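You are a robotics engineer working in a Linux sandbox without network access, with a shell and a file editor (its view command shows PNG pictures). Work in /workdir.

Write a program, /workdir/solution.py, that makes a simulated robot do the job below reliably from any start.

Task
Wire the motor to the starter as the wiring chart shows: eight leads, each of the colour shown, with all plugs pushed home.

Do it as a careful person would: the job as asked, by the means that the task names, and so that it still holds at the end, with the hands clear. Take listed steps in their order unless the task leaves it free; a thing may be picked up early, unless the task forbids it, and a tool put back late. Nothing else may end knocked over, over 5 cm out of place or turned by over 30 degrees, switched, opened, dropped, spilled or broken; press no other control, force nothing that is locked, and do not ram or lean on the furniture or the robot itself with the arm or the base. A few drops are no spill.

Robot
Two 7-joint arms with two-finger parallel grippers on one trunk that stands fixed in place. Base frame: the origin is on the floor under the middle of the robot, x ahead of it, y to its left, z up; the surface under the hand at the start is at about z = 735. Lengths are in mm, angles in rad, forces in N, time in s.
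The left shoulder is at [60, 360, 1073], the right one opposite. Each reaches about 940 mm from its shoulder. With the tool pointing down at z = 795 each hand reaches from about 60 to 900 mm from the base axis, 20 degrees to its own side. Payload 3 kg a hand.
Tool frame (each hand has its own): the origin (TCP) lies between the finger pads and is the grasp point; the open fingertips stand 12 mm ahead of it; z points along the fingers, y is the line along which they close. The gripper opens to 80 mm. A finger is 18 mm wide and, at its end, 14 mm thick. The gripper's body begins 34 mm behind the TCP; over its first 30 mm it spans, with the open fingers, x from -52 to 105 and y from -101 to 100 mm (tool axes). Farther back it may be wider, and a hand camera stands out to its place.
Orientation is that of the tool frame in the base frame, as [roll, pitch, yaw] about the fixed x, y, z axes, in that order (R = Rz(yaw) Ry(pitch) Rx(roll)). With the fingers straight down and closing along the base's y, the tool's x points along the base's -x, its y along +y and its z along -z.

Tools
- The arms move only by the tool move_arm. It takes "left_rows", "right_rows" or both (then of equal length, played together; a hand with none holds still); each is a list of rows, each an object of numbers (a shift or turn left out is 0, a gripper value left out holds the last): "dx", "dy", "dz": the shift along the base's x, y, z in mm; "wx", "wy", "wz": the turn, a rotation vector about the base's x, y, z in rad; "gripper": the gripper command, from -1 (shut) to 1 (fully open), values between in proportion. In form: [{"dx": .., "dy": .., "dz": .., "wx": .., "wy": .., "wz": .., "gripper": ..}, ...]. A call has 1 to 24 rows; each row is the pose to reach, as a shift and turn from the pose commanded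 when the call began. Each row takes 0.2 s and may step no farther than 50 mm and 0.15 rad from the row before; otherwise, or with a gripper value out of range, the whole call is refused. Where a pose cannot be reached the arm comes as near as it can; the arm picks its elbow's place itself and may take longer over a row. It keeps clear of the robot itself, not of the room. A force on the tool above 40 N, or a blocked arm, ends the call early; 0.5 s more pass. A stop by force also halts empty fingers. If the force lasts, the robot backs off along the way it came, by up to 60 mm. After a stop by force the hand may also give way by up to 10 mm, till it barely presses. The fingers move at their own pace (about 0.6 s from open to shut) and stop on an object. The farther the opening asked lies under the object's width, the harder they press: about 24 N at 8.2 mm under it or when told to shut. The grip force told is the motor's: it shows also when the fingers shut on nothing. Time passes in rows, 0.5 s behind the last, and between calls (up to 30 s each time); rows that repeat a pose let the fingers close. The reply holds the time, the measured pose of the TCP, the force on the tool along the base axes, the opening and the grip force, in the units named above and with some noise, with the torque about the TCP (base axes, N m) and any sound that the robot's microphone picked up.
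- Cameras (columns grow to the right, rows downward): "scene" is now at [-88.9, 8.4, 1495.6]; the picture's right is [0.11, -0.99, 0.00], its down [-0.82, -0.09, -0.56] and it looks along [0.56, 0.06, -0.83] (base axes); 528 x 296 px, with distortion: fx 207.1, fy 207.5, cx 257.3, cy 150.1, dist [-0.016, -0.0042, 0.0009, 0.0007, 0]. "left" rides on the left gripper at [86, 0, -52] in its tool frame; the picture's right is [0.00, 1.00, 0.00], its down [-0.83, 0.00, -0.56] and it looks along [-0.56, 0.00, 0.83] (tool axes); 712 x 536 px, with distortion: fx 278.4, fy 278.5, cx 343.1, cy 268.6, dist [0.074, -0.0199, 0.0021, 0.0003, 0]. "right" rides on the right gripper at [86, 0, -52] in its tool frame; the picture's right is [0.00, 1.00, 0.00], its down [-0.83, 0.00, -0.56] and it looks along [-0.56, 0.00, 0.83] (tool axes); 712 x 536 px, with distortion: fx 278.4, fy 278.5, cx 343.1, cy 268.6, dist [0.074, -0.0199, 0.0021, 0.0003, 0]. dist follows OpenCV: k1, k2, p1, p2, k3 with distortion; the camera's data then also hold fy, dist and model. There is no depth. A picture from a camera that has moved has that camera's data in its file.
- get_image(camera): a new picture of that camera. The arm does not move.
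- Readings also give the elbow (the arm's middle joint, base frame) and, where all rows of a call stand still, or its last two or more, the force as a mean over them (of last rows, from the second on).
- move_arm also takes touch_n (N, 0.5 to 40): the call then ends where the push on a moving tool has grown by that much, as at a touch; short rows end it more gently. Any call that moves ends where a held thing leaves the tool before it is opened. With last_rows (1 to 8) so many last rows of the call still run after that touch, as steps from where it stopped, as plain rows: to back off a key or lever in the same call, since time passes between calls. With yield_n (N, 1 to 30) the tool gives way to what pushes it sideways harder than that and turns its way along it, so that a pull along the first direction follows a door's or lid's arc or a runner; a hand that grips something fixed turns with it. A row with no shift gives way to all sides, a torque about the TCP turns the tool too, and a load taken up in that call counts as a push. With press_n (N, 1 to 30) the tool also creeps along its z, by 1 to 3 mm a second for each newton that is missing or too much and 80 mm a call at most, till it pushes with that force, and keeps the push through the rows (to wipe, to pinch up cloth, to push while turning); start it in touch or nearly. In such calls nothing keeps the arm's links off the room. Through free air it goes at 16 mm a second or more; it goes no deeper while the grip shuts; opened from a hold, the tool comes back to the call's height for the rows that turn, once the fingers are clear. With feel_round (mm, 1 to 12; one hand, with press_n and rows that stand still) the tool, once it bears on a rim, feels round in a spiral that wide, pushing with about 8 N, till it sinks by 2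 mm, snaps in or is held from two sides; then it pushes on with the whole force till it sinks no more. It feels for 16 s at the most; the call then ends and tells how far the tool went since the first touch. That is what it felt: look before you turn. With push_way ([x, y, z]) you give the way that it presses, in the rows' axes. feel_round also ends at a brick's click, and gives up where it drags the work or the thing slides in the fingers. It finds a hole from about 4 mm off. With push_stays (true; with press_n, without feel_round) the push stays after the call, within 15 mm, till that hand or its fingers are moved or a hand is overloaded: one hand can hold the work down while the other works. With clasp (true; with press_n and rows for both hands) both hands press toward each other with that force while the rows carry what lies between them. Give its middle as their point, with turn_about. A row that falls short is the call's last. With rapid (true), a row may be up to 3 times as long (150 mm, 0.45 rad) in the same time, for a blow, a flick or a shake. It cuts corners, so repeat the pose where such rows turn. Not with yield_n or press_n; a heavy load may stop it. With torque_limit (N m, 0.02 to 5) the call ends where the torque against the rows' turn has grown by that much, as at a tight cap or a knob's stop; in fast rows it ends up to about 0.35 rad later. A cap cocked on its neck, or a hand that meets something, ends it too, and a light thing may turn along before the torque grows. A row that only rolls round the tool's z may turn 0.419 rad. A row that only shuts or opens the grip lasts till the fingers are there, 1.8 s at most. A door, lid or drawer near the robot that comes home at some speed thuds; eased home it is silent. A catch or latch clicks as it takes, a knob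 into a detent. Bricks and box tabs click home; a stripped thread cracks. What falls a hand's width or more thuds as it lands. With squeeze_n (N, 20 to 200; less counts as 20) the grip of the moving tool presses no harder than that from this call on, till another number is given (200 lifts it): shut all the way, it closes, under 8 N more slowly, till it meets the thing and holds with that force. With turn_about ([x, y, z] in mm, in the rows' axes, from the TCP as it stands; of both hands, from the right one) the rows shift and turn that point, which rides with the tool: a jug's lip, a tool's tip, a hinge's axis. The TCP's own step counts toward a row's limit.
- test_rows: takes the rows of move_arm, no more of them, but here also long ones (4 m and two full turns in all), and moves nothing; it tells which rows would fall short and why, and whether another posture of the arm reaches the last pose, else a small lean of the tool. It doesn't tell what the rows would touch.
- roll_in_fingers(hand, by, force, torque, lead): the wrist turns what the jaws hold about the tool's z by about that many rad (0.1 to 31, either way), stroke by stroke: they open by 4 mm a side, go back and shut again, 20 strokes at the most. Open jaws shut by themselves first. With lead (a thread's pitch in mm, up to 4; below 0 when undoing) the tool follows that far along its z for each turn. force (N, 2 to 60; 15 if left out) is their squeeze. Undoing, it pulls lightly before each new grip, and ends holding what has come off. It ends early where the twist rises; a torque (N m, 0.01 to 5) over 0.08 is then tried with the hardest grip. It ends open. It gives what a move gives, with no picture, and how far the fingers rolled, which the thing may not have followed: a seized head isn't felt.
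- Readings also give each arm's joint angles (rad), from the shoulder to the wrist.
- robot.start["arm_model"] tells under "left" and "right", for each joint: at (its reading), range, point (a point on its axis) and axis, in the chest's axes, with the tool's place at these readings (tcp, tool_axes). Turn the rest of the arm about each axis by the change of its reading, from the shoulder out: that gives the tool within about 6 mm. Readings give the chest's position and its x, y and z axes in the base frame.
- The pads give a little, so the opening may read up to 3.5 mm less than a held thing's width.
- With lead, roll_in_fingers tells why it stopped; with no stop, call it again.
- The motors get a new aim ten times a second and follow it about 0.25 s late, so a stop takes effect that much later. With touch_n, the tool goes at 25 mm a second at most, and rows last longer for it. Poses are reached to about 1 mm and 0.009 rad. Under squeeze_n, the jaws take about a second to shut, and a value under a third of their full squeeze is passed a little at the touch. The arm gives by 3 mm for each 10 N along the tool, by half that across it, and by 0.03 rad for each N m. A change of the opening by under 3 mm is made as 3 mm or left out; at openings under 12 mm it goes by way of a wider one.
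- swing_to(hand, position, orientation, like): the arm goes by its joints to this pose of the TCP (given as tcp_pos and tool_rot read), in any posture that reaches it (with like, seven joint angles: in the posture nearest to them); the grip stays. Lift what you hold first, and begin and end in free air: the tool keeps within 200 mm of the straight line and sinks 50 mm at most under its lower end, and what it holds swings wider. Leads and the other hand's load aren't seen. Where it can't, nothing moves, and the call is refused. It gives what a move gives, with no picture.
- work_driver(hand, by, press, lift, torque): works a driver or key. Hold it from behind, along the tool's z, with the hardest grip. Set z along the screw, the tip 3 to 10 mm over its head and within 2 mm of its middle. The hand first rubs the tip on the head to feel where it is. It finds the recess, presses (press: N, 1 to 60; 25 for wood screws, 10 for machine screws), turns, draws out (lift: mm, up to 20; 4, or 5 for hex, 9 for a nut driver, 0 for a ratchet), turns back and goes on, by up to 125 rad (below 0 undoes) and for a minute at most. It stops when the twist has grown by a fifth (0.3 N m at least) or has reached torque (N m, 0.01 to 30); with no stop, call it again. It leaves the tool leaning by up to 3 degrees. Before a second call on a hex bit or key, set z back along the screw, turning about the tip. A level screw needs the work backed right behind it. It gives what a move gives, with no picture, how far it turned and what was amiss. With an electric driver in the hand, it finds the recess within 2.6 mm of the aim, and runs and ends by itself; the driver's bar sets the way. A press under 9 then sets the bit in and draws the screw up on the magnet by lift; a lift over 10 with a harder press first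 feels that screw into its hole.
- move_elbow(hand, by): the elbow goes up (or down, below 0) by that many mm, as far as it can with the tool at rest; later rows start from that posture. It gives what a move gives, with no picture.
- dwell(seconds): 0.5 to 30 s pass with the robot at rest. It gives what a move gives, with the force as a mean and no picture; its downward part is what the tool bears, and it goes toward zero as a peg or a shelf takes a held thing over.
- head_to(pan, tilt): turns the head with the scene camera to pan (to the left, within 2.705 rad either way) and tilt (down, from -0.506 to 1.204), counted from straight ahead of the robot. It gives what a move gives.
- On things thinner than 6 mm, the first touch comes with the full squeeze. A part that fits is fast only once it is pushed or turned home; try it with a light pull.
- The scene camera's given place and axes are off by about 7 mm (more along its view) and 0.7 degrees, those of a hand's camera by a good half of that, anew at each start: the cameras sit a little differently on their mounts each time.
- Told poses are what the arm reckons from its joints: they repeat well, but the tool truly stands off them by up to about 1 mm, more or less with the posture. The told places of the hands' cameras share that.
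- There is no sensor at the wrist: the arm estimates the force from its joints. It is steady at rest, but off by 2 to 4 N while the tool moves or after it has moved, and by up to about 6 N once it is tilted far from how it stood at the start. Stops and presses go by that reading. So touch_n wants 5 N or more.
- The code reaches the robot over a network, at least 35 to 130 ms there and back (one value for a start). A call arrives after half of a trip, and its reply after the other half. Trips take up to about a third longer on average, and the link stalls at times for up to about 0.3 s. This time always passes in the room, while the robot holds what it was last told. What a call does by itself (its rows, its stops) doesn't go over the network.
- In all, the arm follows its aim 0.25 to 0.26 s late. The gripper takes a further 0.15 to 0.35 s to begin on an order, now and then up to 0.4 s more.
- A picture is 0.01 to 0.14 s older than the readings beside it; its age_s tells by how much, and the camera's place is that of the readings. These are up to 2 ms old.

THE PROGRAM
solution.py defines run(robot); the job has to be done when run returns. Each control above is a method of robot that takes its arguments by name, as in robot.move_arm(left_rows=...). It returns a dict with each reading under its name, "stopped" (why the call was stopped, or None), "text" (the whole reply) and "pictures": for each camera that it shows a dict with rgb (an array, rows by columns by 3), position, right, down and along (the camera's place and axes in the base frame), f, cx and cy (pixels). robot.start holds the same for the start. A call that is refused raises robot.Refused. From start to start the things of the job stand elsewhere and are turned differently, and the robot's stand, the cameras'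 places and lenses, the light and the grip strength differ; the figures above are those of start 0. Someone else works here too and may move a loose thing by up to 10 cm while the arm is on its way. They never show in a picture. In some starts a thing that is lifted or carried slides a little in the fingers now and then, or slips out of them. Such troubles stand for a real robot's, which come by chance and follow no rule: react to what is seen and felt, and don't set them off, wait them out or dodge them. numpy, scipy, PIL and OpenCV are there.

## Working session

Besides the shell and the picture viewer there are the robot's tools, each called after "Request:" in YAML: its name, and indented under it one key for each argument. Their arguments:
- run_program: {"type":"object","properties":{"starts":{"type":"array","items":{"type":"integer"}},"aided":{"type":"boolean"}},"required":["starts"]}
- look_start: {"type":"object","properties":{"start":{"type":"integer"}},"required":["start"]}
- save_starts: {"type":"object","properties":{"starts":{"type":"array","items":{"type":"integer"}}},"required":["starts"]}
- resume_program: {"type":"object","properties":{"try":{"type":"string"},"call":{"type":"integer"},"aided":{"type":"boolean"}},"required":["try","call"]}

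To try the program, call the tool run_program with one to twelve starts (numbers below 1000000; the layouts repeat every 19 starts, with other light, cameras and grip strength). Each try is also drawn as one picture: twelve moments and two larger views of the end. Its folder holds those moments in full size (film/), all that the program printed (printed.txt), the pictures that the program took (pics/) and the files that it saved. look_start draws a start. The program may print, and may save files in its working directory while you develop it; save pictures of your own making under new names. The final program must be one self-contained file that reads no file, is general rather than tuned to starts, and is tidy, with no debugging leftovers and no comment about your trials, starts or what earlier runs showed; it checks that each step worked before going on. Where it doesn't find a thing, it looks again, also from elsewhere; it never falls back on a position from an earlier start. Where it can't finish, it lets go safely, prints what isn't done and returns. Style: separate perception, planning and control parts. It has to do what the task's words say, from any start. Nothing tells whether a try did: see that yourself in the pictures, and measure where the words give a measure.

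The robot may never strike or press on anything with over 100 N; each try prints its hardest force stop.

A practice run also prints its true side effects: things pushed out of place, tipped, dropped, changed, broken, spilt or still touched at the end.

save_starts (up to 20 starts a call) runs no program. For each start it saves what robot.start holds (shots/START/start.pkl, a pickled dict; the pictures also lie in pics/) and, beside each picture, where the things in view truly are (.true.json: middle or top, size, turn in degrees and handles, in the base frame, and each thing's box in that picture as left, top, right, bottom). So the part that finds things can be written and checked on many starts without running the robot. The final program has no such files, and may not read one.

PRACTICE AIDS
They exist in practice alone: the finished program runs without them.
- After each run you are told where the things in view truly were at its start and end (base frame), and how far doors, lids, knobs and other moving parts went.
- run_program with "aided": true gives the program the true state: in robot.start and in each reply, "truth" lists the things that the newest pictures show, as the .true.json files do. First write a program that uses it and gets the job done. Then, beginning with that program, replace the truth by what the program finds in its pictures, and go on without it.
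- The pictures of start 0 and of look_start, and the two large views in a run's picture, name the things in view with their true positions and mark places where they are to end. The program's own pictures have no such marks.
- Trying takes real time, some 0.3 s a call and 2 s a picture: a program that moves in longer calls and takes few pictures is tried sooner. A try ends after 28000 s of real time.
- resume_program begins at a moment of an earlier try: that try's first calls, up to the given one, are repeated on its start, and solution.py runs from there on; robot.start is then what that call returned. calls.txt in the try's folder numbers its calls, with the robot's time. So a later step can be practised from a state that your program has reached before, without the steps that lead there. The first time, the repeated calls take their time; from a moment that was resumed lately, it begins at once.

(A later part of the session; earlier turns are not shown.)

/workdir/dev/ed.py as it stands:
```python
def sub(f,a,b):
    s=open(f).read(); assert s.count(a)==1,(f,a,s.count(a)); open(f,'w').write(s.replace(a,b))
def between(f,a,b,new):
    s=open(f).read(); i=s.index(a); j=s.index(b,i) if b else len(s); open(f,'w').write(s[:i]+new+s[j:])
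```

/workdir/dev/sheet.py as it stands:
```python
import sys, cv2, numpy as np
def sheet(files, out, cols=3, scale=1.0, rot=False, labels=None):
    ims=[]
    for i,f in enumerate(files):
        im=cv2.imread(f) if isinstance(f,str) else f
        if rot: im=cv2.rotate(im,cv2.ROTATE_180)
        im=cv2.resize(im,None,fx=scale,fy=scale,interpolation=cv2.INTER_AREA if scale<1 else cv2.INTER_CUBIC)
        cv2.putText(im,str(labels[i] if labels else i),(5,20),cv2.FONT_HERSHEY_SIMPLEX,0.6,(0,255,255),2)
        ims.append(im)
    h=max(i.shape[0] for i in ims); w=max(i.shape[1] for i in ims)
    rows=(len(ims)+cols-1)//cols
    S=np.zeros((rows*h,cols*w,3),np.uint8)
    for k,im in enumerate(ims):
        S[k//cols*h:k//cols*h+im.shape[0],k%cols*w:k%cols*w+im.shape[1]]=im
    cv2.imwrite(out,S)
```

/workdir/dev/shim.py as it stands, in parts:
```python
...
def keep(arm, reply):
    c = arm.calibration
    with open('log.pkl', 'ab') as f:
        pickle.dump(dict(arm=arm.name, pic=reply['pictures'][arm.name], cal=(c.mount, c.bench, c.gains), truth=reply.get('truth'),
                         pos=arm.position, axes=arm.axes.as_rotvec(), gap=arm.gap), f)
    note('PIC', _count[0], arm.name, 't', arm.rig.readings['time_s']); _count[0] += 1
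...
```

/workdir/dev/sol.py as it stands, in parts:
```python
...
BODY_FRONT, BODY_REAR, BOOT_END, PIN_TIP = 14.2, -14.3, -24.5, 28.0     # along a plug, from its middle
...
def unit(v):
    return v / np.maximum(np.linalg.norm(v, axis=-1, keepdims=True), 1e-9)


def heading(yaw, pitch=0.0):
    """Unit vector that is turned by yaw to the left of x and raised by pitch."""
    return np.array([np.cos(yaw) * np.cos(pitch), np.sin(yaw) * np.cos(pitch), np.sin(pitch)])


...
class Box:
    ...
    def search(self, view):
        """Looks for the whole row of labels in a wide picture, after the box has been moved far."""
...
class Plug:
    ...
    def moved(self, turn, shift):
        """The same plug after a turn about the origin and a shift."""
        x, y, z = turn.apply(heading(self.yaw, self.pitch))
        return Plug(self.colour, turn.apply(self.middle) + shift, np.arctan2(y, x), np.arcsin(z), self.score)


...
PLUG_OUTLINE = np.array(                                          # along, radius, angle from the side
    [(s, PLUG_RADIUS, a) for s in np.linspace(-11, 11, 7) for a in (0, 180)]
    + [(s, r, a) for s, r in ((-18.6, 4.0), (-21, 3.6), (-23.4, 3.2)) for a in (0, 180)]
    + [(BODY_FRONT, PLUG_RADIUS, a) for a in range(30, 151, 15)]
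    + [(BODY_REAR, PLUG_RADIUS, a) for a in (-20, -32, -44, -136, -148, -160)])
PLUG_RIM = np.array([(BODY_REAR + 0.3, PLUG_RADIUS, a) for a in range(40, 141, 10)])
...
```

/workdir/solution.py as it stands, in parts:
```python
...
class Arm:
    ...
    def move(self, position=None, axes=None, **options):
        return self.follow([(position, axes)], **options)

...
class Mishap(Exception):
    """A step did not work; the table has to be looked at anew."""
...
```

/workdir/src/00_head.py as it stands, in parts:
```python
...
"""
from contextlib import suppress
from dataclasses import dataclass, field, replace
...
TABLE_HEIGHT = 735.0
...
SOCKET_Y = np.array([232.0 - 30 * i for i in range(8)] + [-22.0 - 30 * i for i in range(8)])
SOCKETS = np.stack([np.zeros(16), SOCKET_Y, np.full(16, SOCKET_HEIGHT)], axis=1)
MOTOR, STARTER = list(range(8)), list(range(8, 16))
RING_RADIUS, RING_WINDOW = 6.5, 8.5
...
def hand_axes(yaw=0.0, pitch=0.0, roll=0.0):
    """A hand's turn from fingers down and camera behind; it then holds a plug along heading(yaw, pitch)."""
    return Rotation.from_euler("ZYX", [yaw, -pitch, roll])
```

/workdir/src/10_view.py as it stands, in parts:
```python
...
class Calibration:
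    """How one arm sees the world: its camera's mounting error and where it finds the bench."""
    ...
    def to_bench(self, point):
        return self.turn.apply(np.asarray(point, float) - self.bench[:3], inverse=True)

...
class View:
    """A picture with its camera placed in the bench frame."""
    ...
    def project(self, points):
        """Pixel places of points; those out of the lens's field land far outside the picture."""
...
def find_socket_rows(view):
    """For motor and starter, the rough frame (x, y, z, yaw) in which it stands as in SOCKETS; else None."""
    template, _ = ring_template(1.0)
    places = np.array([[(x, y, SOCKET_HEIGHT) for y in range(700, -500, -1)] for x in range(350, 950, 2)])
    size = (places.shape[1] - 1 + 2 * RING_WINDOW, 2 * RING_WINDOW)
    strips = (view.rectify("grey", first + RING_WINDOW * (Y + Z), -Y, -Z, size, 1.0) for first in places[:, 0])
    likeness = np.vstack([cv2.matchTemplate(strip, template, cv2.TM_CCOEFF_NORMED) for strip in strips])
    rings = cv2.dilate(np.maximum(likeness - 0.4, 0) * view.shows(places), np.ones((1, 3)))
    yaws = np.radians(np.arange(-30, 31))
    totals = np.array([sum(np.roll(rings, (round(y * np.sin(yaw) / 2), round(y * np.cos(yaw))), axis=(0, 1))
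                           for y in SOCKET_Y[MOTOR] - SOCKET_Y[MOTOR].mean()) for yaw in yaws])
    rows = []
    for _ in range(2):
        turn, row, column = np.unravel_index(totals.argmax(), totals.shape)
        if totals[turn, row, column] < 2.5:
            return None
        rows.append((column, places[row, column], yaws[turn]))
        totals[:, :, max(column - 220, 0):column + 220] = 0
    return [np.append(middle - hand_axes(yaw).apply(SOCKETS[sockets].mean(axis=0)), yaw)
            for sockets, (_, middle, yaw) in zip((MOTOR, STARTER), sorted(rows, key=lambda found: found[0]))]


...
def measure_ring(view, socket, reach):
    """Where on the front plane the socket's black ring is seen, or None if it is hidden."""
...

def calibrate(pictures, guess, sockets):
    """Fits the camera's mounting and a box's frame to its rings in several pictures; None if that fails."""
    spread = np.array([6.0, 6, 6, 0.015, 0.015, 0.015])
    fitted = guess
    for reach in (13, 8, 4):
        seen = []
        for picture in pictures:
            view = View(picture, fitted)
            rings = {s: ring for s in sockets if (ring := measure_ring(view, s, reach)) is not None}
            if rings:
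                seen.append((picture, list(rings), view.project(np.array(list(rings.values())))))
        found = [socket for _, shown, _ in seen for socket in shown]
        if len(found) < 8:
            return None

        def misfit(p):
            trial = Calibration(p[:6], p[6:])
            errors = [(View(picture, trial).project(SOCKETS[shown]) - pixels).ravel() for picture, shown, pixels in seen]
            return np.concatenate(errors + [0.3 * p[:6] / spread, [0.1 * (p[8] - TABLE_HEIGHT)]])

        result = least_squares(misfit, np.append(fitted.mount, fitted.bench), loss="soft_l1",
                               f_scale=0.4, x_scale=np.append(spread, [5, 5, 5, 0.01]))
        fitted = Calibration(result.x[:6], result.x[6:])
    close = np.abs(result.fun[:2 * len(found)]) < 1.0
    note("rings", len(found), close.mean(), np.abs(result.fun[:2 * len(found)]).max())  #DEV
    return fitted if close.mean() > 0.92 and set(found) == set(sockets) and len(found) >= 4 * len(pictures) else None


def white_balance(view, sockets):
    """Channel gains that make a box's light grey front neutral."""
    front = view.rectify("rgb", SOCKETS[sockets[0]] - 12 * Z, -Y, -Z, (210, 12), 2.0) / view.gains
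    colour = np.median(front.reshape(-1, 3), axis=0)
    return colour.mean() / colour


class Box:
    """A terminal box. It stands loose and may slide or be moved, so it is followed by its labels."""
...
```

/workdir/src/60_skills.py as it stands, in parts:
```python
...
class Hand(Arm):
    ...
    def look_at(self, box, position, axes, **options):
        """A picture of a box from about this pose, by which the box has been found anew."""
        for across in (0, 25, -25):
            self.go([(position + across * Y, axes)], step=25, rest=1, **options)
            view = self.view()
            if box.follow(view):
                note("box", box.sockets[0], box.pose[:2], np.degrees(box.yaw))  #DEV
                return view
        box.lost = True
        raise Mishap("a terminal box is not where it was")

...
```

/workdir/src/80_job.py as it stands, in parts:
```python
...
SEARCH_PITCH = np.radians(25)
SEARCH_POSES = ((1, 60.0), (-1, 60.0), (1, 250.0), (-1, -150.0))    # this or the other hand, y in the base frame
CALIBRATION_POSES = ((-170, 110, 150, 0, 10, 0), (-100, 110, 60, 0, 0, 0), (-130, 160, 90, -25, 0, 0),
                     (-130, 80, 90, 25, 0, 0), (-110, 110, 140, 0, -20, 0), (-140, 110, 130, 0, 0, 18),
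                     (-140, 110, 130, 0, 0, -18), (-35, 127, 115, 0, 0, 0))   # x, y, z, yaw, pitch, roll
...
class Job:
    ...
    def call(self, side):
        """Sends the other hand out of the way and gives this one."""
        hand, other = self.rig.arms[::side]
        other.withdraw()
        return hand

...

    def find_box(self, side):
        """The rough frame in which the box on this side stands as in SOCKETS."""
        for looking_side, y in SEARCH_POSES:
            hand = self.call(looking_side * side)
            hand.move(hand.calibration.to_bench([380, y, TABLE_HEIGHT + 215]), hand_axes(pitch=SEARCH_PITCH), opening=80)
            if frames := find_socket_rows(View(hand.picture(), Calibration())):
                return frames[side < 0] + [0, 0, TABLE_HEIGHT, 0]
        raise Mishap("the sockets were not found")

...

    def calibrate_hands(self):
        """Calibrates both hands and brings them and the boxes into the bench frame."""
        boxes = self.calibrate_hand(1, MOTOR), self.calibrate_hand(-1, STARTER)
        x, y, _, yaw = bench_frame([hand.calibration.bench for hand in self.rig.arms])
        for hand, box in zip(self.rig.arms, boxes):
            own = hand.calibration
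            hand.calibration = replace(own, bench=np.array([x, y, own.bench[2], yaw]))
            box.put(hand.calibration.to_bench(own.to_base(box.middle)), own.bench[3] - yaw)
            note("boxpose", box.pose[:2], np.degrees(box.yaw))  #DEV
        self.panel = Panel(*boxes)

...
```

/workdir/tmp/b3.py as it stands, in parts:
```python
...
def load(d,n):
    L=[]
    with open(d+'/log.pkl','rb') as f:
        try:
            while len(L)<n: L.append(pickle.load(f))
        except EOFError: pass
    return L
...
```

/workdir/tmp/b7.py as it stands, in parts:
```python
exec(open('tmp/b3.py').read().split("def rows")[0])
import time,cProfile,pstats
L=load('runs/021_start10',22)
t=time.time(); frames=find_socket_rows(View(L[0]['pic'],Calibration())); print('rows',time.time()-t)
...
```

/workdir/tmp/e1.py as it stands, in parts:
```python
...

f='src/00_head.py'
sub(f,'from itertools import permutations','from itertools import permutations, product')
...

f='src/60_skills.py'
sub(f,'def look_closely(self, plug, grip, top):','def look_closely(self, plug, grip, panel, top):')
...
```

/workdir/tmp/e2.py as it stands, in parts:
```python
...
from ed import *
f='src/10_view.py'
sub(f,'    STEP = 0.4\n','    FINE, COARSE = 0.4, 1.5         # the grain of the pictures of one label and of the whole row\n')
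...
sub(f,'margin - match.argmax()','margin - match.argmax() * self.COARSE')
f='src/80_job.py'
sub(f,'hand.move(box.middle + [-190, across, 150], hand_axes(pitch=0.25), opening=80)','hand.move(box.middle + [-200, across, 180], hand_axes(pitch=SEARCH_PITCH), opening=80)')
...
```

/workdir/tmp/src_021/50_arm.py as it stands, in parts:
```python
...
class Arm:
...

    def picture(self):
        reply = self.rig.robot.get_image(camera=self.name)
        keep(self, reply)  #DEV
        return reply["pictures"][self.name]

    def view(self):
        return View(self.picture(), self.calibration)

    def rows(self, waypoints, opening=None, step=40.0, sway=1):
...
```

```bash
cd /workdir && cat > tmp/e3.py <<'E'
import sys; sys.path.insert(0,'dev')
from ed import *
f='src/10_view.py'
between(f,'def calibrate(pictures, guess, sockets):','def white_balance(','''def calibrate(pictures, frames, own):
    """Fits the camera's mounting and both boxes' frames to the rings in pictures of one box, the own one.

    Gives the calibration in that box's frame, or None if the fit is bad.
    """
    def unpack(p):
        return [Calibration(p[:6], np.array([x, y, p[6], yaw])) for x, y, yaw in p[7:].reshape(2, 3)]

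    guess = np.concatenate([np.zeros(6), [TABLE_HEIGHT], np.array(frames)[:, [0, 1, 3]].ravel()])
    spread = np.array([6.0, 6, 6, 0.015, 0.015, 0.015, 3, 50, 50, 0.1, 50, 50, 0.1])
    fitted = guess
    for reach in (13, 8, 4):
        seen = []
        for picture, box in product(pictures, range(2)):
            view = View(picture, unpack(fitted)[box])
            rings = {s: ring for s in BOXES[box] if (ring := measure_ring(view, s, reach)) is not None}
            if rings:
                seen.append((picture, box, list(rings), view.project(np.array(list(rings.values())))))

        def misfit(p):
            errors = [(View(picture, unpack(p)[box]).project(SOCKETS[sockets]) - pixels).ravel()
                      for picture, box, sockets, pixels in seen]
            return np.concatenate([0.3 * (p - guess) / spread] + errors)

        result = least_squares(misfit, fitted, loss="soft_l1", f_scale=0.4, x_scale=spread)
        fitted = result.x
    found = [socket for _, _, sockets, _ in seen for socket in sockets]
    close = np.sum(np.abs(result.fun[len(guess):]) < 1.0) / 2
    note("rings", len(found), close, np.abs(result.fun).max())  #DEV
    good = close > max(0.9 * len(found), 4 * len(pictures)) and set(found) >= set(BOXES[own])
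    return unpack(fitted)[own] if good else None


''')
sub(f,'''y in SOCKET_Y[MOTOR] - SOCKET_Y[MOTOR].mean())''','''y in SOCKET_Y[:8] - SOCKET_Y[:8].mean())''')
sub(f,'zip((MOTOR, STARTER), sorted','zip(BOXES, sorted')
sub('src/00_head.py','MOTOR, STARTER = list(range(8)), list(range(8, 16))','BOXES = (list(range(8)), list(range(8, 16)))        # the sockets of the motor and of the starter')
f='src/80_job.py'
between(f,'    def find_box(self, side):','    def calibrate_hands(self):','''    def find_boxes(self, side):
        """For each box, the rough frame in which it stands as in SOCKETS."""
        for looking_side, y in SEARCH_POSES:
            hand = self.call(looking_side * side)
            place = hand.calibration.to_bench([380, y, TABLE_HEIGHT + 215])
            hand.move(place, hand_axes(pitch=SEARCH_PITCH), opening=80)
            if frames := find_socket_rows(View(hand.picture(), Calibration())):
                return np.array(frames) + TABLE_HEIGHT * np.append(Z, 0)
        raise Mishap("the sockets were not found")

    def calibrate_hand(self, side, own):
        """Calibrates a hand's camera on the box on its side, in that box's frame; gives the box."""
        for shift in (0, 25, -20):
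            frames = self.find_boxes(side)
            hand = self.call(side)
            hand.calibration = Calibration(bench=frames[own])
            pictures = []
            for x, y, z, *angles in CALIBRATION_POSES:
                hand.move([x, side * (y - shift), z], hand_axes(*np.radians(angles)), opening=80)
                pictures.append(hand.picture())
            fitted = calibrate(pictures, frames, own)
            note("cal", hand.name, fitted and (fitted.mount[:3], np.degrees(fitted.mount[3:]), fitted.bench[:3], np.degrees(fitted.bench[3])))  #DEV
            if fitted:
                hand.calibration = replace(fitted, gains=white_balance(View(pictures[0], fitted), BOXES[own]))
                return Box(BOXES[own], View(pictures[-1], hand.calibration))
        raise Mishap(f"the {hand.name} camera could not be calibrated")

''')
sub(f,'self.calibrate_hand(1, MOTOR), self.calibrate_hand(-1, STARTER)','self.calibrate_hand(1, 0), self.calibrate_hand(-1, 1)')
E
python3 tmp/e3.py; python3 dev/build.py; cat > tmp/b6.py <<'E'
exec(open('tmp/b3.py').read().split("def rows")[0])
src=open('solution.py').read().split("import pickle, os")[0]; info=[]
def note(*a): info[:]=a
exec(src)
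for d in sorted(glob.glob('runs/021_start*')):
    L=load(d,22)
    frames=np.array(find_socket_rows(View(L[0]['pic'],Calibration())))+[0,0,735,0]
    for name,own,k0 in (('left',0,1),('right',1,9)):
        if L[k0]['arm']!=name: continue
        pics=[r['pic'] for r in L[k0:k0+8]]
        old=[r for r in L[17:] if r['arm']==name]
        c=calibrate(pics,frames,own)
        out=[d[9:],name[0],np.array(info[1:])]
        if c is None: print(*out,'FAIL'); continue
        if old:
            m,b,g=old[0]['cal']; out+=[c.mount[:3]-m[:3],np.degrees(c.mount[3:]-m[3:]),c.bench[:3]-b[:3],round(np.degrees(c.bench[3]-b[3]),2)]
        print(*out)
E
timeout 570 python3 -u tmp/b6.py
```

```text
start10 l [75.  70.   2.2] [-0.12  0.03  0.06] [-0.    0.02 -0.  ] [-0.04 -0.05 -0.  ] -0.02
start10 r [78.   76.5   1.33] [-0.28  0.04 -0.  ] [0.01 0.04 0.  ] [ 0.15 -0.08 -0.06] -0.05
start11 l [80.   80.    0.98]
start12 l [79.   73.    2.33] [-0.06  0.02  0.01] [-0.    0.01  0.  ] [-0.05 -0.02  0.03] -0.02
start12 r [82.   77.    2.12] [ 0.2  -0.03  0.02] [ 0.02 -0.04 -0.01] [-0.16  0.08 -0.01] 0.0
start13 l [79.   79.    0.98] [-0.07  0.15  0.06] [0.01 0.01 0.  ] [ 0.08 -0.05  0.04] 0.02
start13 r [80.   80.    0.45] [-0.02  0.02 -0.01] [-0.    0.01  0.  ] [ 0.06 -0.01  0.  ] -0.01
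start14 l [79.   78.5   1.24] [ 0.33 -0.02 -0.17] [ 0.01 -0.06 -0.  ] [0.07 0.12 0.01] 0.06
start14 r [81.   81.    0.81] [ 0.01  0.06 -0.03] [ 0.01 -0.    0.  ] [0.07 0.01 0.03] -0.04
start15 l [79.   79.    0.84] [ 0.06 -0.07 -0.03] [-0.01 -0.01  0.  ] [-0.07  0.04 -0.02] -0.02
start15 r [82.   82.    0.81] [-0.25  0.05 -0.01] [0.01 0.04 0.  ] [ 0.14 -0.09 -0.05] -0.02
start16 l [76.   74.5   1.36] [-0.03 -0.07  0.01] [-0.01  0.   -0.  ] [-0.11 -0.01 -0.02] -0.04
start16 r [83.   82.5   1.23] [-0.08  0.01  0.01] [-0.01  0.03  0.  ] [ 0.13  0.02 -0.03] -0.03
start17 l [79.   70.    2.95] FAIL
start17 r [80.  74.5  2.1] [ 0.27 -0.03  0.02] [-0.   -0.07 -0.  ] [-0.13  0.01  0.11] 0.01
start18 l [73.  73.   0.7] [-0.12  0.03  0.06] [-0.01  0.02  0.01] [-0.01 -0.05  0.02] -0.01
start18 r [80.   80.    0.53] [ 0.08 -0.01  0.03] [ 0.   -0.01  0.  ] [-0.09  0.02 -0.01] 0.02
start2 l [79.   79.    0.78] [-0.17  0.07  0.05] [-0.    0.03 -0.  ] [-0.04 -0.04  0.04] -0.03
start2 r [78.   77.5   1.04] [ 0.05  0.03 -0.02] [ 0.01 -0.02  0.  ] [-0.08 -0.01  0.05] 0.0
start7 l [74.  73.5  1. ] [-0.05  0.07  0.06] [0.   0.01 0.  ] [ 0.01 -0.04  0.01] -0.0
start7 r [79.   79.    0.67] [-0.11  0.03 -0.01] [ 0.    0.02 -0.  ] [ 0.06 -0.03 -0.  ] -0.02
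start8 l [77.   77.    0.43] [-0.12  0.04  0.08] [-0.    0.02  0.  ] [ 0.01 -0.06  0.01] -0.0
start8 r [79.  79.   0.5] [-0.07  0.03  0.  ] [0.   0.02 0.  ] [ 0.11 -0.01  0.  ] -0.04
```

```bash
cd /workdir && cat > tmp/b8.py <<'E'
exec(open('tmp/b3.py').read().split("def rows")[0])
for d,name,k0 in (('runs/021_start17','left',1),('runs/021_start12','left',1),('runs/021_start17','right',9)):
    L=load(d,22); c=Calibration(*[r for r in L[17:] if r['arm']==name][0]['cal'])
    print(d,name)
    for r in L[k0:k0+8]:
        v=View(r['pic'],c); rings={s:g for s in range(16) if (g:=measure_ring(v,s,4)) is not None}
        e=v.project(np.array(list(rings.values())))-v.project(SOCKETS[list(rings)])
        print('  ',r['pic'].get('age_s'),list(rings),e[:,0].round(1),e[:,1].round(1))
print({k:v for k,v in r['pic'].items() if k!='rgb'})
E
timeout 570 python3 -u tmp/b8.py
```

```text
runs/021_start17 left
   0.106 [0, 1, 2, 3, 4, 5, 6, 7, 8, 9, 10, 11, 12, 13, 14] [-0.1 -0.2 -0.3 -0.4 -0.4 -0.3 -0.4 -0.4 -0.4 -0.4 -0.5 -0.5 -0.6 -0.5 -0.5] [0.4 0.4 0.4 0.4 0.4 0.4 0.4 0.4 0.4 0.4 0.4 0.5 0.4 0.5 0.5]
   0.118 [2, 3, 4, 5, 6, 7, 9] [-0.4 -0.7 -1.  -1.2 -1.7 -2.1 -2.9] [1.8 1.9 1.9 2.  2.1 2.1 2.1]
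   0.111 [0, 2, 3, 4, 5, 6, 7, 8, 9, 10] [0.6 0.5 0.5 0.6 0.7 0.6 0.7 0.8 0.9 0.9] [-1.1 -0.8 -0.6 -0.5 -0.4 -0.4 -0.3 -0.2 -0.2 -0.1]
   0.103 [0, 1, 2, 3, 4, 5, 8, 9] [ 0.  -0.  -0.2 -0.2 -0.2 -0.2 -0.   0. ] [ 0.3  0.3  0.2  0.  -0.1 -0.2 -0.7 -0.9]
   0.125 [2, 3, 4, 5, 6, 7, 10, 11] [0.4 0.4 0.4 0.5 0.4 0.5 0.9 1. ] [-1.  -0.9 -1.  -1.  -0.9 -1.  -1.  -1. ]
   0.115 [0, 1, 2, 3, 4, 5, 6, 10] [-0.2 -0.2 -0.4 -0.4 -0.5 -0.5 -0.8 -2. ] [-0.2 -0.2 -0.1 -0.2 -0.2 -0.2 -0.1 -0. ]
   0.13 [3, 4, 5, 6, 7, 8, 9, 10, 11, 12, 13, 14, 15] [-0.1 -0.1 -0.  -0.1 -0.1  0.   0.1  0.1  0.2  0.2  0.4  0.3  0.4] [-0.1 -0.1 -0.1 -0.1 -0.  -0.  -0.  -0.  -0.   0.   0.1  0.1  0.1]
   0.13 [0, 1, 2, 3, 4, 5, 6, 7, 8, 9] [0.7 0.5 0.3 0.1 0.1 0.3 0.2 0.2 0.4 0.5] [ 0.2  0.1  0.1  0.   0.   0.  -0.   0.   0.   0. ]
runs/021_start12 left
   0.099 [0, 1, 2, 3, 4, 5, 6, 7, 8, 9, 10, 11, 12, 13, 14] [-0.3 -0.4 -0.5 -0.6 -0.7 -0.5 -0.7 -0.7 -0.5 -0.5 -0.5 -0.5 -0.4 -0.2 -0.1] [0.3 0.2 0.2 0.2 0.2 0.2 0.2 0.1 0.2 0.1 0.2 0.1 0.1 0.  0. ]
   0.102 [2, 3, 4, 5, 6, 7, 9] [1.8 1.8 1.8 2.  1.9 2.1 2.4] [ 0.3  0.3  0.2  0.2  0.2  0.1 -0.4]
   0.113 [0, 2, 3, 4, 5, 6, 7, 8, 9, 10] [0.6 0.1 0.1 0.1 0.2 0.2 0.2 0.5 0.5 0.7] [-0.1 -0.1 -0.  -0.1 -0.1 -0.1 -0.2 -0.3 -0.3 -0.4]
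   0.091 [0, 1, 2, 3, 4, 5, 8, 9] [ 0.1  0.1 -0.1 -0.1 -0.2 -0.2 -0.8 -1.2] [0.4 0.3 0.3 0.4 0.4 0.3 0.2 0.2]
   0.089 [2, 3, 4, 5, 6, 7, 10, 11] [-0.6 -0.5 -0.4 -0.2 -0.2 -0.1  0.3  0.5] [-1.3 -1.2 -1.2 -1.1 -1.  -1.  -0.8 -0.8]
   0.089 [0, 1, 2, 3, 4, 5, 6, 10] [ 0.2  0.1 -0.  -0.1 -0.2 -0.2 -0.4 -0.8] [-0.2 -0.2 -0.1 -0.   0.1  0.1  0.2  0.5]
   0.097 [3, 4, 5, 6, 7, 8, 9, 10, 11, 12, 13, 14, 15] [ 0.1  0.1  0.1  0.  -0.   0.1  0.1  0.1  0.1  0.1  0.3  0.4  0.3] [ 0.2  0.1  0.1  0.1  0.   0.   0.  -0.   0.   0.   0.  -0.   0.1]
   0.084 [0, 1, 2, 3, 4, 5, 6, 7, 8, 9] [ 0.  -0.  -0.3 -0.3 -0.3 -0.1 -0.2 -0.1  0.2  0.4] [-0.  -0.1 -0.1 -0.1 -0.1 -0.1 -0.1 -0.1 -0.2 -0.2]
runs/021_start17 right
   0.121 [0, 1, 2, 3, 4, 5, 8, 9, 10, 11, 12, 13, 14] [ 0.   0.  -0.1 -0.  -0.   0.   0.1  0.   0.  -0.   0.   0.1  0.1] [0.6 0.6 0.5 0.5 0.5 0.4 0.4 0.4 0.3 0.3 0.3 0.2 0.2]
   0.104 [5, 8, 9, 10, 11, 12, 13, 14] [ 1.3  0.7  0.6  0.3  0.1  0.   0.2 -0. ] [2.3 2.1 2.  2.  1.9 1.8 1.7 1.7]
   0.113 [8, 9, 12, 13, 14, 15] [-0.2 -0.3 -0.4 -0.3 -0.4 -0.4] [0.9 0.8 0.5 0.5 0.4 0.4]
   0.109 [2, 3, 4, 5, 6, 7, 8, 9, 10, 13, 14] [-0.7 -0.7 -0.6 -0.5 -0.5 -0.5 -0.3 -0.2 -0.3  0.1  0. ] [-0.2 -0.3 -0.2 -0.1 -0.2 -0.2 -0.1 -0.  -0.   0.1  0. ]
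   0.098 [3, 4, 5, 8, 9, 10, 11, 12, 13, 14] [ 0.   0.   0.1  0.1  0.1 -0.  -0.  -0.   0.2  0.2] [0.1 0.1 0.1 0.1 0.1 0.1 0.1 0.1 0.  0. ]
   0.104 [0, 1, 2, 3, 4, 5, 6, 7, 8, 9, 10, 11, 12, 13] [-0.  -0.  -0.1 -0.   0.   0.1 -0.   0.   0.2  0.2  0.1  0.1  0.   0.4] [-0.5 -0.5 -0.4 -0.5 -0.5 -0.4 -0.5 -0.4 -0.4 -0.3 -0.3 -0.3 -0.2 -0.3]
   0.099 [5, 9, 10, 11, 12, 13, 14, 15] [1.  0.4 0.3 0.2 0.2 0.3 0.2 0.2] [-1.2 -0.6 -0.4 -0.3 -0.2 -0.2 -0.1  0.1]
   0.105 [6, 7, 8, 9, 10, 11, 12, 13, 14, 15] [-0.8 -0.7 -0.5 -0.4 -0.3 -0.2 -0.1  0.3  0.4  0.7] [-0.8 -0.8 -0.7 -0.7 -0.6 -0.6 -0.6 -0.6 -0.6 -0.6]
{'position': array([ 502.1, -136.5,  902.5]), 'right': array([-0.,  1., -0.]), 'down': array([0.83, 0.  , 0.56]), 'along': array([ 0.56, -0.  , -0.83]), 'f': 278.4, 'cx': 343.1, 'cy': 268.6, 'fy': 278.5, 'dist': array([ 0.07, -0.02,  0.  ,  0.  ,  0.  ]), 'model': 'radial', 'age_s': 0.105}
```

```bash
cd /workdir && cat > tmp/e4.py <<'E'
import sys; sys.path.insert(0,'dev')
from ed import *
f='src/50_arm.py'
between(f,'    def picture(self):','    def view(self):','''    def picture(self):
        """A picture from the hand's camera, taken once the arm has come to rest."""
        time.sleep(0.3)
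        self.rig.readings = self.rig.robot.get_image(camera=self.name)
        keep(self, self.rig.readings)  #DEV
        return self.rig.readings["pictures"][self.name]

''')
sub('src/00_head.py','from contextlib import suppress','import time\nfrom contextlib import suppress')
sub('src/60_skills.py','step=25, rest=1, **options)','step=25, **options)')
E
python3 tmp/e4.py; grep -n "white" runs/021_start2/dev.txt | grep -v "SURVEY\|chart" | cut -c1-190 | head -70
```

```text
62:STEP 1 white [-88.5  46.5   6. ] y22 p0.0 s1.18 -> None [array([-85., 569.,  40.])] cost 6.47
69:close white [-92.9  46.8   6. ] y22 p0.0 s0.98 crowd 0.00 back 3.00 lean 0.00
706:STEP 1 white [-76.5 570.    6. ] y-7 p0.0 s1.27 -> 7 [array([-80.,  22., 140.])] cost 0.64
713:close white [-81.3 569.2   6.6] y-3 p-3.4 s0.98 crowd 0.00 back 3.00 lean 0.00
726:held white [ 2.7  0.  -7.9] y0 p-3.4 s0.98 | firm white [ 2.1  0.2 -7.6] y1 p-2.4 s0.99
739:seated 7 white [-13.   22.5  34. ] y0 p0.0 s0.96 out 1.06
747:STEP -1 white [-189.  -196.5    6. ] y-90 p0.0 s1.22 -> 15 [] cost 0.00
754:close white [-188.7 -194.     6. ] y-87 p-0.0 s0.98 crowd 0.00 back 3.00 lean 0.00
765:held white [ 2.8  0.  -7.3] y0 p-0.1 s0.98 | firm white [  2.7   1.1 -10.7] y-0 p-12.6 s1.13
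803:held white [  2.7   1.1 -10.7] y-0 p-12.6 s1.13 | firm white [ -4.2   1.5 -12.3] y-0 p-22.6 s0.82
836:MISHAP a white plug does not go into its socket
850:STEP -1 white [-202.5 -202.5    6. ] y-142 p0.0 s1.12 -> 15 [] cost 5.03
857:close white [-203.4 -202.7    8.6] y-141 p5.5 s0.85 crowd 0.00 back 3.00 lean 0.00
867:held white [ 3.1  0.  -7.4] y0 p5.6 s0.85 | firm white [-1.7  1.4 -9.8] y1 p-4.7 s1.02
881:held white [-1.7  1.4 -9.8] y1 p-4.7 s1.02 | firm white [ -1.6   1.9 -11.6] y1 p-3.7 s0.97
918:MISHAP a white plug does not go into its socket
932:STEP -1 white [-201.  -211.5    6. ] y-75 p0.0 s1.25 -> 15 [] cost 8.00
939:close white [-201.5 -209.6    6. ] y-75 p0.0 s0.99 crowd 0.00 back 3.00 lean 0.00
949:held white [ 3.8  0.  -8.1] y0 p0.1 s0.99 | firm white [ 0.2  1.4 -9.8] y-1 p-15.5 s1.05
960:held white [ 0.2  1.4 -9.8] y-1 p-15.5 s1.05 | firm white [ -2.7   1.2 -11.4] y-0 p-29.3 s0.93
992:MISHAP a white plug does not go into its socket
1006:STEP -1 white [-189.  -220.5    6. ] y-60 p0.0 s1.18 -> 15 [] cost 8.00
1013:close white [-191.3 -215.8    6. ] y-63 p-0.0 s0.99 crowd 0.00 back 3.00 lean 0.00
1023:held white [ 2.7  0.  -8.2] y0 p-0.2 s0.99 | firm white [  0.2   1.4 -10.8] y-0 p-14.0 s0.96
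1037:held white [  0.2   1.4 -10.8] y-0 p-14.0 s0.96 | firm white [ -0.7   1.2 -11.9] y-1 p-27.3 s0.98
1069:MISHAP a white plug does not go into its socket
1083:STEP -1 white [-175.5 -229.5    6. ] y-53 p0.0 s1.25 -> 15 [] cost 4.00
1090:close white [-179.7 -224.7    6. ] y-54 p-0.0 s0.99 crowd 0.00 back 3.00 lean 0.00
1101:held white [ 2.9  0.  -7. ] y0 p0.1 s0.99 | firm white [  0.9   1.5 -10.1] y-1 p-13.7 s1.01
1141:held white [  0.9   1.5 -10.1] y-1 p-13.7 s1.01 | firm white [ -4.8   1.  -12.9] y-2 p-17.8 s0.86
1173:MISHAP a white plug does not go into its socket
1187:STEP -1 white [-162. -237.    6.] y-53 p0.0 s1.22 -> 15 [] cost 4.00
1194:close white [-165.6 -234.2    7.1] y-51 p6.7 s0.98 crowd 0.00 back 3.00 lean 0.00
1206:held white [ 3.5  0.  -6.8] y0 p6.6 s0.98 | firm white [ 6.5  1.2 -7.7] y-0 p13.1 s0.95
1207:MISHAP a white plug has slid too far in the fingers
1221:STEP -1 white [-157.5 -240.     6. ] y-53 p0.0 s1.23 -> 15 [] cost 4.00
1228:close white [-161.2 -236.1    9.1] y-51 p10.7 s0.97 crowd 0.00 back 3.00 lean 0.00
1239:held white [ 3.5  0.  -6.8] y0 p10.5 s0.97 | firm white [ 5.6  1.4 -7.3] y1 p15.0 s0.89
1240:MISHAP a white plug has slid too far in the fingers
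1254:STEP -1 white [-150.  -244.5    6. ] y-45 p0.0 s1.20 -> 15 [] cost 8.00
1261:close white [-155.3 -239.5    9.4] y-50 p8.4 s0.92 crowd 0.00 back 3.00 lean 0.00
1271:held white [ 2.7  0.  -7.6] y0 p8.7 s0.92 | firm white [ 4.5  1.5 -8.5] y-1 p19.2 s0.94
1272:MISHAP a white plug has slid too far in the fingers
1286:STEP -1 white [-144.  -247.5    6. ] y-45 p0.0 s1.23 -> 15 [] cost 8.00
1293:close white [-149.5 -242.9    8.2] y-45 p5.9 s0.98 crowd 0.00 back 3.00 lean 0.00
1303:held white [ 3.2  0.  -6.9] y0 p5.9 s0.98 | firm white [ 5.   1.3 -8.3] y-0 p10.2 s1.01
1315:seated 15 white [ -10.4 -232.6   34. ] y0 p-0.0 s0.97 out 1.17
1349:seated 7 white [-12.5  22.   34. ] y1 p0.0 s0.96 out 0.99
1384:seated 15 white [ -10.2 -232.5   34. ] y0 p0.0 s0.97 out 1.17
```

```bash
cd /workdir && sed -n 755,838p runs/021_start2/dev.txt | sed 's/array//g' | cut -c1-170; cat dev/ctx.py | head -30; cat dev/logs.py
```

```text
move ['right_rows'] [([-189.5, -190.7,   32.9])]  0 {} 829.30
move ['right_rows'] [([-188.3, -191. ,   33.6])]  0 {} 830.10
move ['right_rows'] [([-188.2, -191.2,   13.5])]  0 {'touch_n': 8} 831.40
down 0.00 [ 0.7 -0.2 -0. ]
move ['right_rows'] [([-188.9, -191.2,   13.3])]  0 {} 833.00
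shut 10.60 29.80
move ['right_rows'] [([-189. , -191.5,  105.1])]  0 {} 834.90
move ['right_rows'] [([ -30.7, -228.9,  110.9])]  0 {} 838.30
PIC 160 right t 838.30
box 8 [2.2 0.9] -1.17
held white [ 2.8  0.  -7.3] y0 p-0.1 s0.98 | firm white [  2.7   1.1 -10.7] y-0 p-12.6 s1.13
move ['right_rows'] [([ -37. , -231.4,   44.5])]  0 {} 840.40
move ['right_rows'] [([ -38.2, -231.4,   44.5])]  0 {} 841.10
move ['right_rows'] [([ -32.7, -232.6,   44.6])] stopped in row 3 (right hand): the force on the tool changed by as much as was asked; the  0 {'touch_n': 8} 842.40
probe 0.29 [-1.4  0.8 -0.5] [ 5.5 -1.2  0.1]
move ['right_rows'] [([ -25.7, -232.3,   38.6])]  0 {'press_n': 10, 'feel_round': 6, 'push_way': [0.9997759127866382, -0.0211689445094582, 0.0]} 859.60
feel 7.39 [12.5 -0.9 -5.9]
move ['right_rows'] [([ -20. , -231.6,   35.3])]  0 {'touch_n': 24} 861.00
push 12.99 [-19.4  -2.8  -4.3] 
move ['right_rows'] [([ -18.8, -231. ,   35. ])]  0 {'touch_n': 24} 861.70
push 14.18 [-19.9  -2.6  -4.5]  0.00
move ['right_rows'] [([ -17.7, -231. ,   34.8])]  0 {'touch_n': 24} 862.40
push 15.28 [-20.7  -2.4  -3.9]  0.00
move ['right_rows'] [([ -16.8, -231.2,   35.4])]  0 {'touch_n': 24} 863.30
push 16.16 [-20.   -2.5  -5. ]  0.00
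move ['right_rows'] [([ -14.8, -231.4,   35.5])]  0 {'touch_n': 24} 864.00
push 18.17 [-19.4  -1.6  -2.9]  0.00
move ['right_rows'] [([ -12.8, -231.2,   36.2])]  0 {'touch_n': 24} 864.90
push 19.79 [-19.9  -3.9  -4.7]  2.00
move ['right_rows'] [([ -11.7, -231.5,   36.6])]  0 {'touch_n': 24} 865.60
push 20.49 [-20.3  -3.7  -5.2]  2.00
move ['right_rows'] [([ -10.7, -231.2,   37.4])]  0 {'touch_n': 24} 866.40
push 21.46 [-22.4  -3.4  -3.7]  0.00
move ['right_rows'] [([  -9.5, -231.1,   37. ])]  0 {'touch_n': 24} 867.10
push 23.38 [-20.4  -3.4   0. ]  -4.00
move ['right_rows'] [([  -9.4, -231. ,   36.7])]  0 {'touch_n': 24} 867.90
push 23.89 [-21.3  -2.1   3.1]  -2.00
move ['right_rows'] [([  -9.3, -230.9,   36.5])]  0 {'touch_n': 24} 868.60
push 24.28 [-22.5   0.8   5.2]  -2.00
move ['right_rows'] [([  -9.2, -230.9,   36.6])]  0 {'touch_n': 24} 869.40
push 24.36 [-24.  -1.   4.]  0.00
move ['right_rows'] [([  -8.4, -230.9,   37.5])]  0 {'touch_n': 24} 870.10
push 24.61 [-25.2  -2.1   2.4]  4.00
move ['right_rows'] [([ -37.4, -230.7,   44.8])]  0 {} 872.30
move ['right_rows'] [([ -44.2, -231.5,   90.5])]  0 {} 873.60
move ['right_rows'] [([ -32.6, -231.6,  113.5])]  0 {} 874.80
PIC 161 right t 874.80
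box 8 [ 3.5 -0.5] 0.48
held white [  2.7   1.1 -10.7] y-0 p-12.6 s1.13 | firm white [ -4.2   1.5 -12.3] y-0 p-22.6 s0.82
move ['right_rows'] [([ -29.6, -233.7,   47.3])]  0 {} 876.90
move ['right_rows'] [([ -29.5, -234.8,   47.4])]  0 {} 877.70
move ['right_rows'] [([ -19.2, -234.6,   47.5])]  0 {'touch_n': 8} 879.00
probe 5.25 [-0.5 -0.8  1.2] [10.3  0.2  0.1]
move ['right_rows'] [([  -8.6, -234.7,   47.7])]  0 {'touch_n': 24} 880.60
push 15.80 [-9.  -1.6  2. ] 
move ['right_rows'] [([  -8.6, -234.7,   47.7])]  0 {'touch_n': 24} 881.30
push 15.80 [-16.7  -0.4   2.3]  0.00
move ['right_rows'] [([  -8.4, -234.4,   47.1])] stopped in row 1 (right hand): the force on the tool passed its limit at 40 N (the reading 0 {'touch_n': 24} 882.30
push 15.99 [-1.9 -0.2  0.8]  0.00
move ['right_rows'] [([  -8.3, -234.4,   47.1])]  0 {'touch_n': 24} 883.10
push 16.04 [-11.6  -0.2   2.7]  0.00
move ['right_rows'] [([  -8.2, -234.4,   47.2])]  0 {'touch_n': 24} 883.80
push 16.07 [-21.3  -0.1   3.8]  0.00
move ['right_rows'] [([  -7.9, -234.7,   47.9])] stopped in row 1 (right hand): the force on the tool passed its limit at 40 N (the reading 0 {'touch_n': 24} 884.90
push 15.89 [-1.7 -1.   0.6]  2.00
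move ['right_rows'] [([  -7.9, -234.6,   48.1])]  0 {'touch_n': 24} 885.60
push 15.39 [-14.5  -0.5   2.2]  2.00
move ['right_rows'] [([  -7.5, -234.6,   48. ])]  0 {'touch_n': 24} 886.40
push 15.66 [-24.   -0.5   1.1]  0.00
move ['right_rows'] [([  -8. , -234.5,   46.9])]  0 {'touch_n': 24} 887.10
push 16.15 [-20.2   0.4   3.7]  -4.00
move ['right_rows'] [([  -8.2, -234.5,   46.5])]  0 {'touch_n': 24} 887.90
push 16.37 [-24.7   0.6   4.1]  -2.00
move ['right_rows'] [([  -8.6, -234.4,   46. ])]  0 {'touch_n': 24} 888.60
push 16.40 [-24.3   0.9   6.2]  -2.00
move ['right_rows'] [([  -8.6, -234.4,   46. ])]  0 {'touch_n': 24} 889.40
push 16.40 [-24.2   0.8   5.8]  0.00
move ['right_rows'] [([  -8.2, -234.4,   46.9])]  0 {'touch_n': 24} 890.10
push 15.93 [-25.2  -0.    3.4]  4.00
move ['right_rows'] [([ -27.4, -234.7,   47.1])]  0 {} 891.90
move ['right_rows'] [([ -36.2, -234.2,   92.6])]  0 {} 893.20
MISHAP a white plug does not go into its socket
move ['right_rows'] [([ -36.1, -233.9,  104.8])]  0 {} 894.10
move ['right_rows'] [([-188.7, -194. ,  106. ])]  0 {} 897.30
import sys,re
L=open(f'/workdir/runs/{sys.argv[1]}/dev.txt').read().splitlines()
a,b=[next(i for i,l in enumerate(L) if l.startswith(f'PIC {k} ')) for k in sys.argv[2:4]]
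for l in L[a:b+3]:
    if l.startswith('move') and len(sys.argv)<5: continue
    print(re.sub(r'\s+',' ',re.sub(r"array|_rows|[\[\]\(\)',]|np.float64|\{.*\}|stopped in row|the force on the tool changed by as much as was asked; the c?",'',l))[:150])
import pickle,glob,sys
sys.path.insert(0,'/workdir/dev')
import numpy as np, cv2, sol
from sheet import sheet
def load(run):
    run=glob.glob(f'/workdir/runs/*{run}')[-1] if not run.startswith('/') else run
    L=[]
    with open(run+'/log.pkl','rb') as f:
        while True:
            try: L.append(pickle.load(f))
            except (EOFError,pickle.UnpicklingError): return L
def view(e): return sol.View(e['pic'],sol.Calibration(*e['cal']))
def img(e,crop=None):
    im=e['pic']['rgb'][::-1,::-1,::-1]
    return (im[crop[1]:crop[3],crop[0]:crop[2]] if crop else im).copy()
if __name__=='__main__':
    L=load(sys.argv[1]); idx=list(eval(sys.argv[2])); cols=int(sys.argv[3]); sc=float(sys.argv[4]); crop=eval(sys.argv[5]) if len(sys.argv)>5 else None
    sheet([img(L[i],crop) for i in idx],'/workdir/tmp/s0.png',cols,sc,False,idx)
```

```bash
cd /workdir && grep -B3 "^held white" runs/021_start2/dev.txt | grep PIC | awk '{print $2}' | tr '\n' ' '; cat > tmp/hv.py <<'E'
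import sys,re; sys.path.insert(0,'dev')
from logs import *
from sol import *
def draw(run,k,plugs,z=4):
    e=L[k]; v=view(e); im=cv2.resize(e['pic']['rgb'][...,::-1],None,fx=z,fy=z,interpolation=cv2.INTER_CUBIC)
    for p,c in plugs:
        ax=heading(p.yaw,p.pitch); side=unit(np.cross(ax,v.origin-p.middle)); up=np.cross(side,ax)
        for s,r,a in np.vstack([PLUG_OUTLINE,PLUG_RIM,[(PIN_TIP,0,0)]]):
            q=v.project(p.middle+s*ax+r*(np.cos(np.radians(a))*side+np.sin(np.radians(a))*up))
            cv2.circle(im,tuple(((q+0.5)*z-0.5).astype(int).tolist()),1,c,-1)
    cx=int(e['pic']['cx']); return im[250*z:430*z,(cx-50)*z:(cx+50)*z][::-1,::-1].copy()
if __name__=='__main__':
    run=sys.argv[1]; L=load(run); T=open(glob.glob('runs/*'+run)[-1]+'/dev.txt').read().splitlines(); tiles=[];names=[]
    for i,l in enumerate(T):
        if l.startswith('PIC'): k=int(l.split()[1])
        if l.startswith('held') and (re.search(sys.argv[2],l) or str(k) in sys.argv[2].split(',')):
            m=re.search(r'firm (\w+) \[(.*)\] y(\S+) p(\S+) s',l); e=L[k]
            p=Plug(m[1],np.array(m[2].split(),float),np.radians(float(m[3])),np.radians(float(m[4]))).moved(Rotation.from_rotvec(e['axes']),e['pos'])
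            tiles.append(draw(run,k,[(p,(0,0,255))],3)); names.append(f'{k} p{m[4]}')
            c=Calibration(*e['cal'])
            print(k,p.middle.round(1),round(np.degrees(p.pitch),1),[(c.to_bench(t['centre']).round(),t['tilt']) for t in e['truth'] or [] if t['name']==m[1]+' plug' and t['centre'][2]>800])
    sheet(tiles[:10],'tmp/s0.png',5,1,False,names[:10])
E
python3 tmp/hv.py 021_start2 white
```

```text
152 160 161 168 169 176 177 184 185 192 193 200 207 214 221 152 [-29.2  22.7 104.8] 1.1 []
160 [ -28.  -227.8  100.2] -12.7 []
161 [ -33.9 -230.1  100.6] -9.9 []
168 [ -28.1 -231.7  102.4] -10.4 []
169 [ -21.8 -232.4  102.8] 1.2 []
176 [ -26.4 -230.8  103.1] -15.4 []
177 [ -25.3 -232.6  102. ] -13.9 []
184 [ -25.2 -230.9  101.9] -13.9 []
185 [ -23.7 -232.5  103.4] -13.4 []
192 [ -25.2 -230.9  100.8] -13.7 []
193 [ -27.8 -233.7  100.1] -3.9 []
200 [ -21.2 -231.3  102.5] 6.4 []
207 [ -20.4 -231.6  102.4] 7.6 []
214 [ -20.4 -230.8  101.9] 11.7 []
221 [ -20.8 -231.1  102.4] 4.5 []
```

View /workdir/tmp/s0.png

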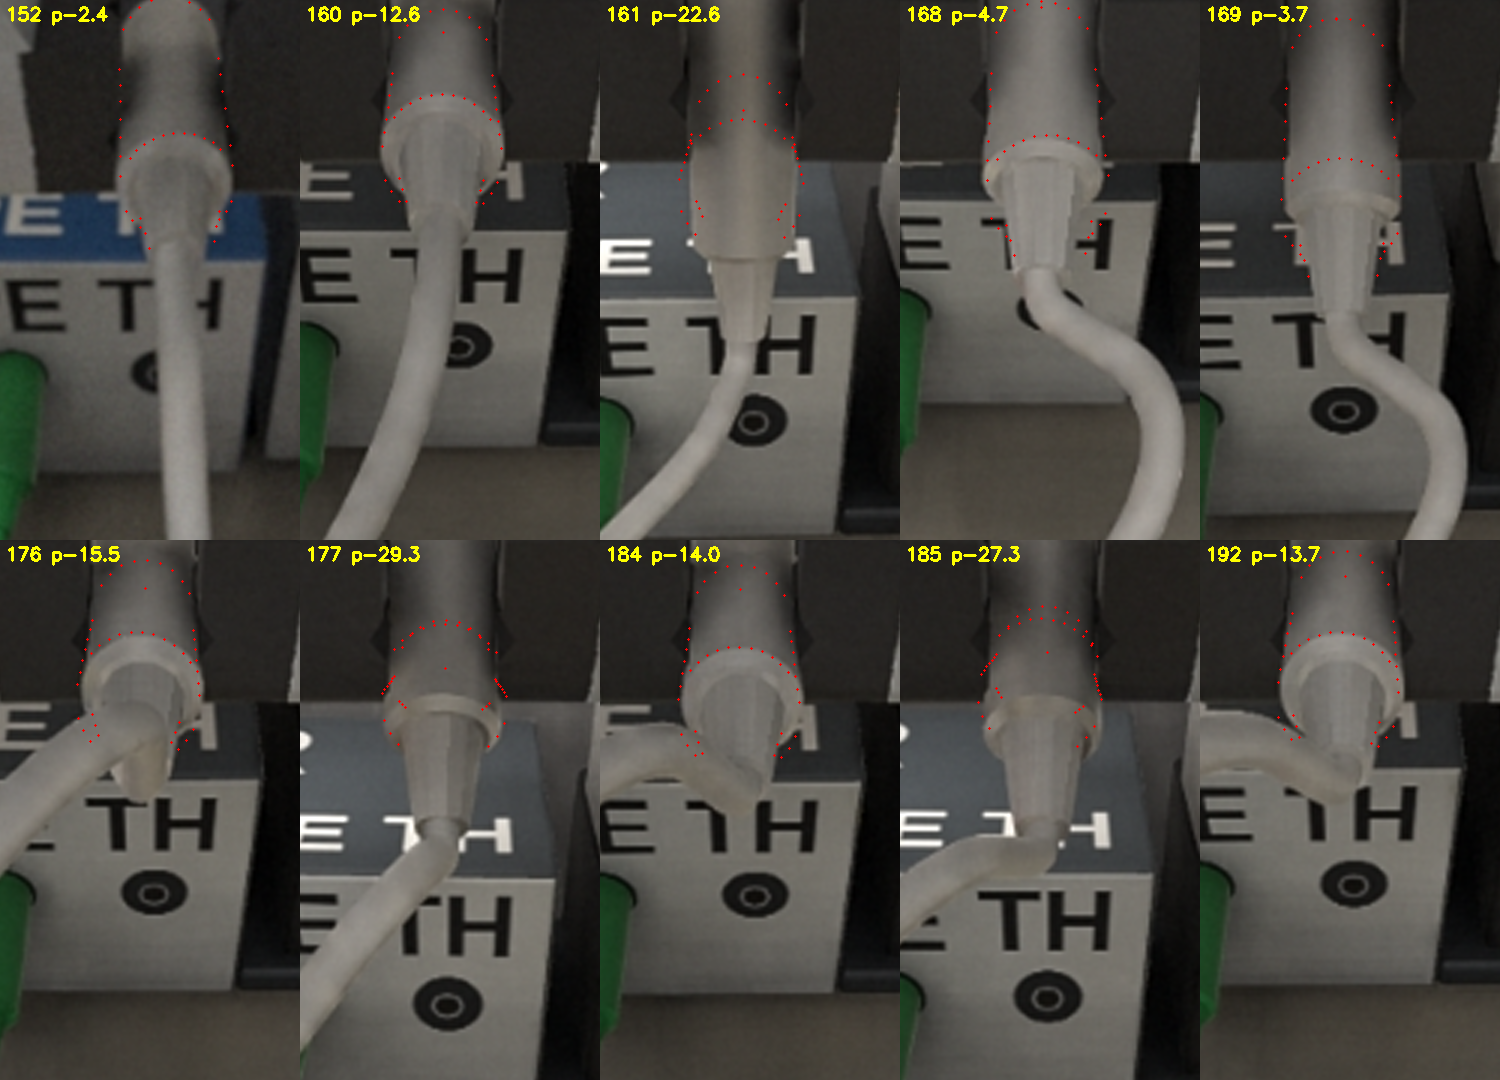

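```bash
cd /workdir && sed -i 's/im\[250\*z:430\*z,(cx-50)\*z:(cx+50)\*z\]/im[320*z:480*z,(cx-37)*z:(cx+37)*z]/; s/\],3))/],4))/' tmp/hv.py && python3 tmp/hv.py 021_start2 152,160,168,176,184,192,200,207,214,221 >/dev/null; cat tmp/an2.py tmp/an7.py; ls -la tmp/held.pkl
```

```text
import sys,glob,re,pickle,numpy as np
sys.path.insert(0,'dev')
import sol; from sol import *
np.set_printoptions(precision=1,suppress=True,linewidth=200)
num=lambda s:[float(x) for x in re.findall(r'-?\d+\.?\d*',s)]
out=[]
for d in sorted(glob.glob(f'/workdir/runs/{sys.argv[1]}*'),key=lambda d:int(d.split('start')[1])):
    L=open(d+'/dev.txt').read().splitlines()
    want={}
    for i,l in enumerate(L):
        if l.startswith('held'):
            pic=int([x.split()[1] for x in L[:i] if x.startswith('PIC')][-1])
            a,b=l.split('|'); seg=L[i:i+12]
            want[pic]=(l.split()[1],num(a),num(b),any(x.startswith('feel') for x in seg))
    with open(d+'/log.pkl','rb') as f:
        k=0
        try:
            while True:
                r=pickle.load(f)
                if k in want:
                    col,a,b,miss=want[k]; cal=Calibration(*r['cal'])
                    t=[q for q in r['truth'] if q['name']==col+' plug' and q['centre'][2]>790]
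                    r.update(col=col,a=a,b=b,miss=miss,t=t[0] if t else None,run=d.split('/')[-1],k=k); r.pop('truth'); out.append(r)
                k+=1
        except EOFError: pass
pickle.dump(out,open('tmp/held.pkl','wb'))
print(len(out),sum(r['t'] is not None for r in out))
for r in out:
    if r['t'] and (abs(r['t']['tilt']-90)>1 or abs(r['b'][4])>1): print(r['run'],r['k'],r['col'],r['a'],r['b'],r['miss'],r['t']['tilt'],np.degrees(Rotation.from_rotvec(r['axes']).as_euler('ZYX')))
import collections
print(collections.Counter(r['t']['tilt'] for r in out if r['t']))
import sys; sys.path.insert(0,'tmp')
from an3 import *
ev(fit_held_plug,'new',1.4)
for r in R:
    cal=Calibration(*r['cal']); v=View(r['pic'],cal); g=prior(r); p=fit_held_plug(v,g)
    d=p.middle-g.middle
    if abs(p.pitch-g.pitch)>.03 or np.hypot(d[0],d[2])>1.5: print(r['run'][9:],r['k'],r['col'],d.round(1),'%.1f'%np.degrees(p.pitch-g.pitch),r['t'] and round(r['t']['tilt']-90-np.degrees(g.pitch),1),r['miss'],'%.2f'%p.score)
-rw-r--r-- 1 agent agent 218901322 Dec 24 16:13 tmp/held.pkl
```

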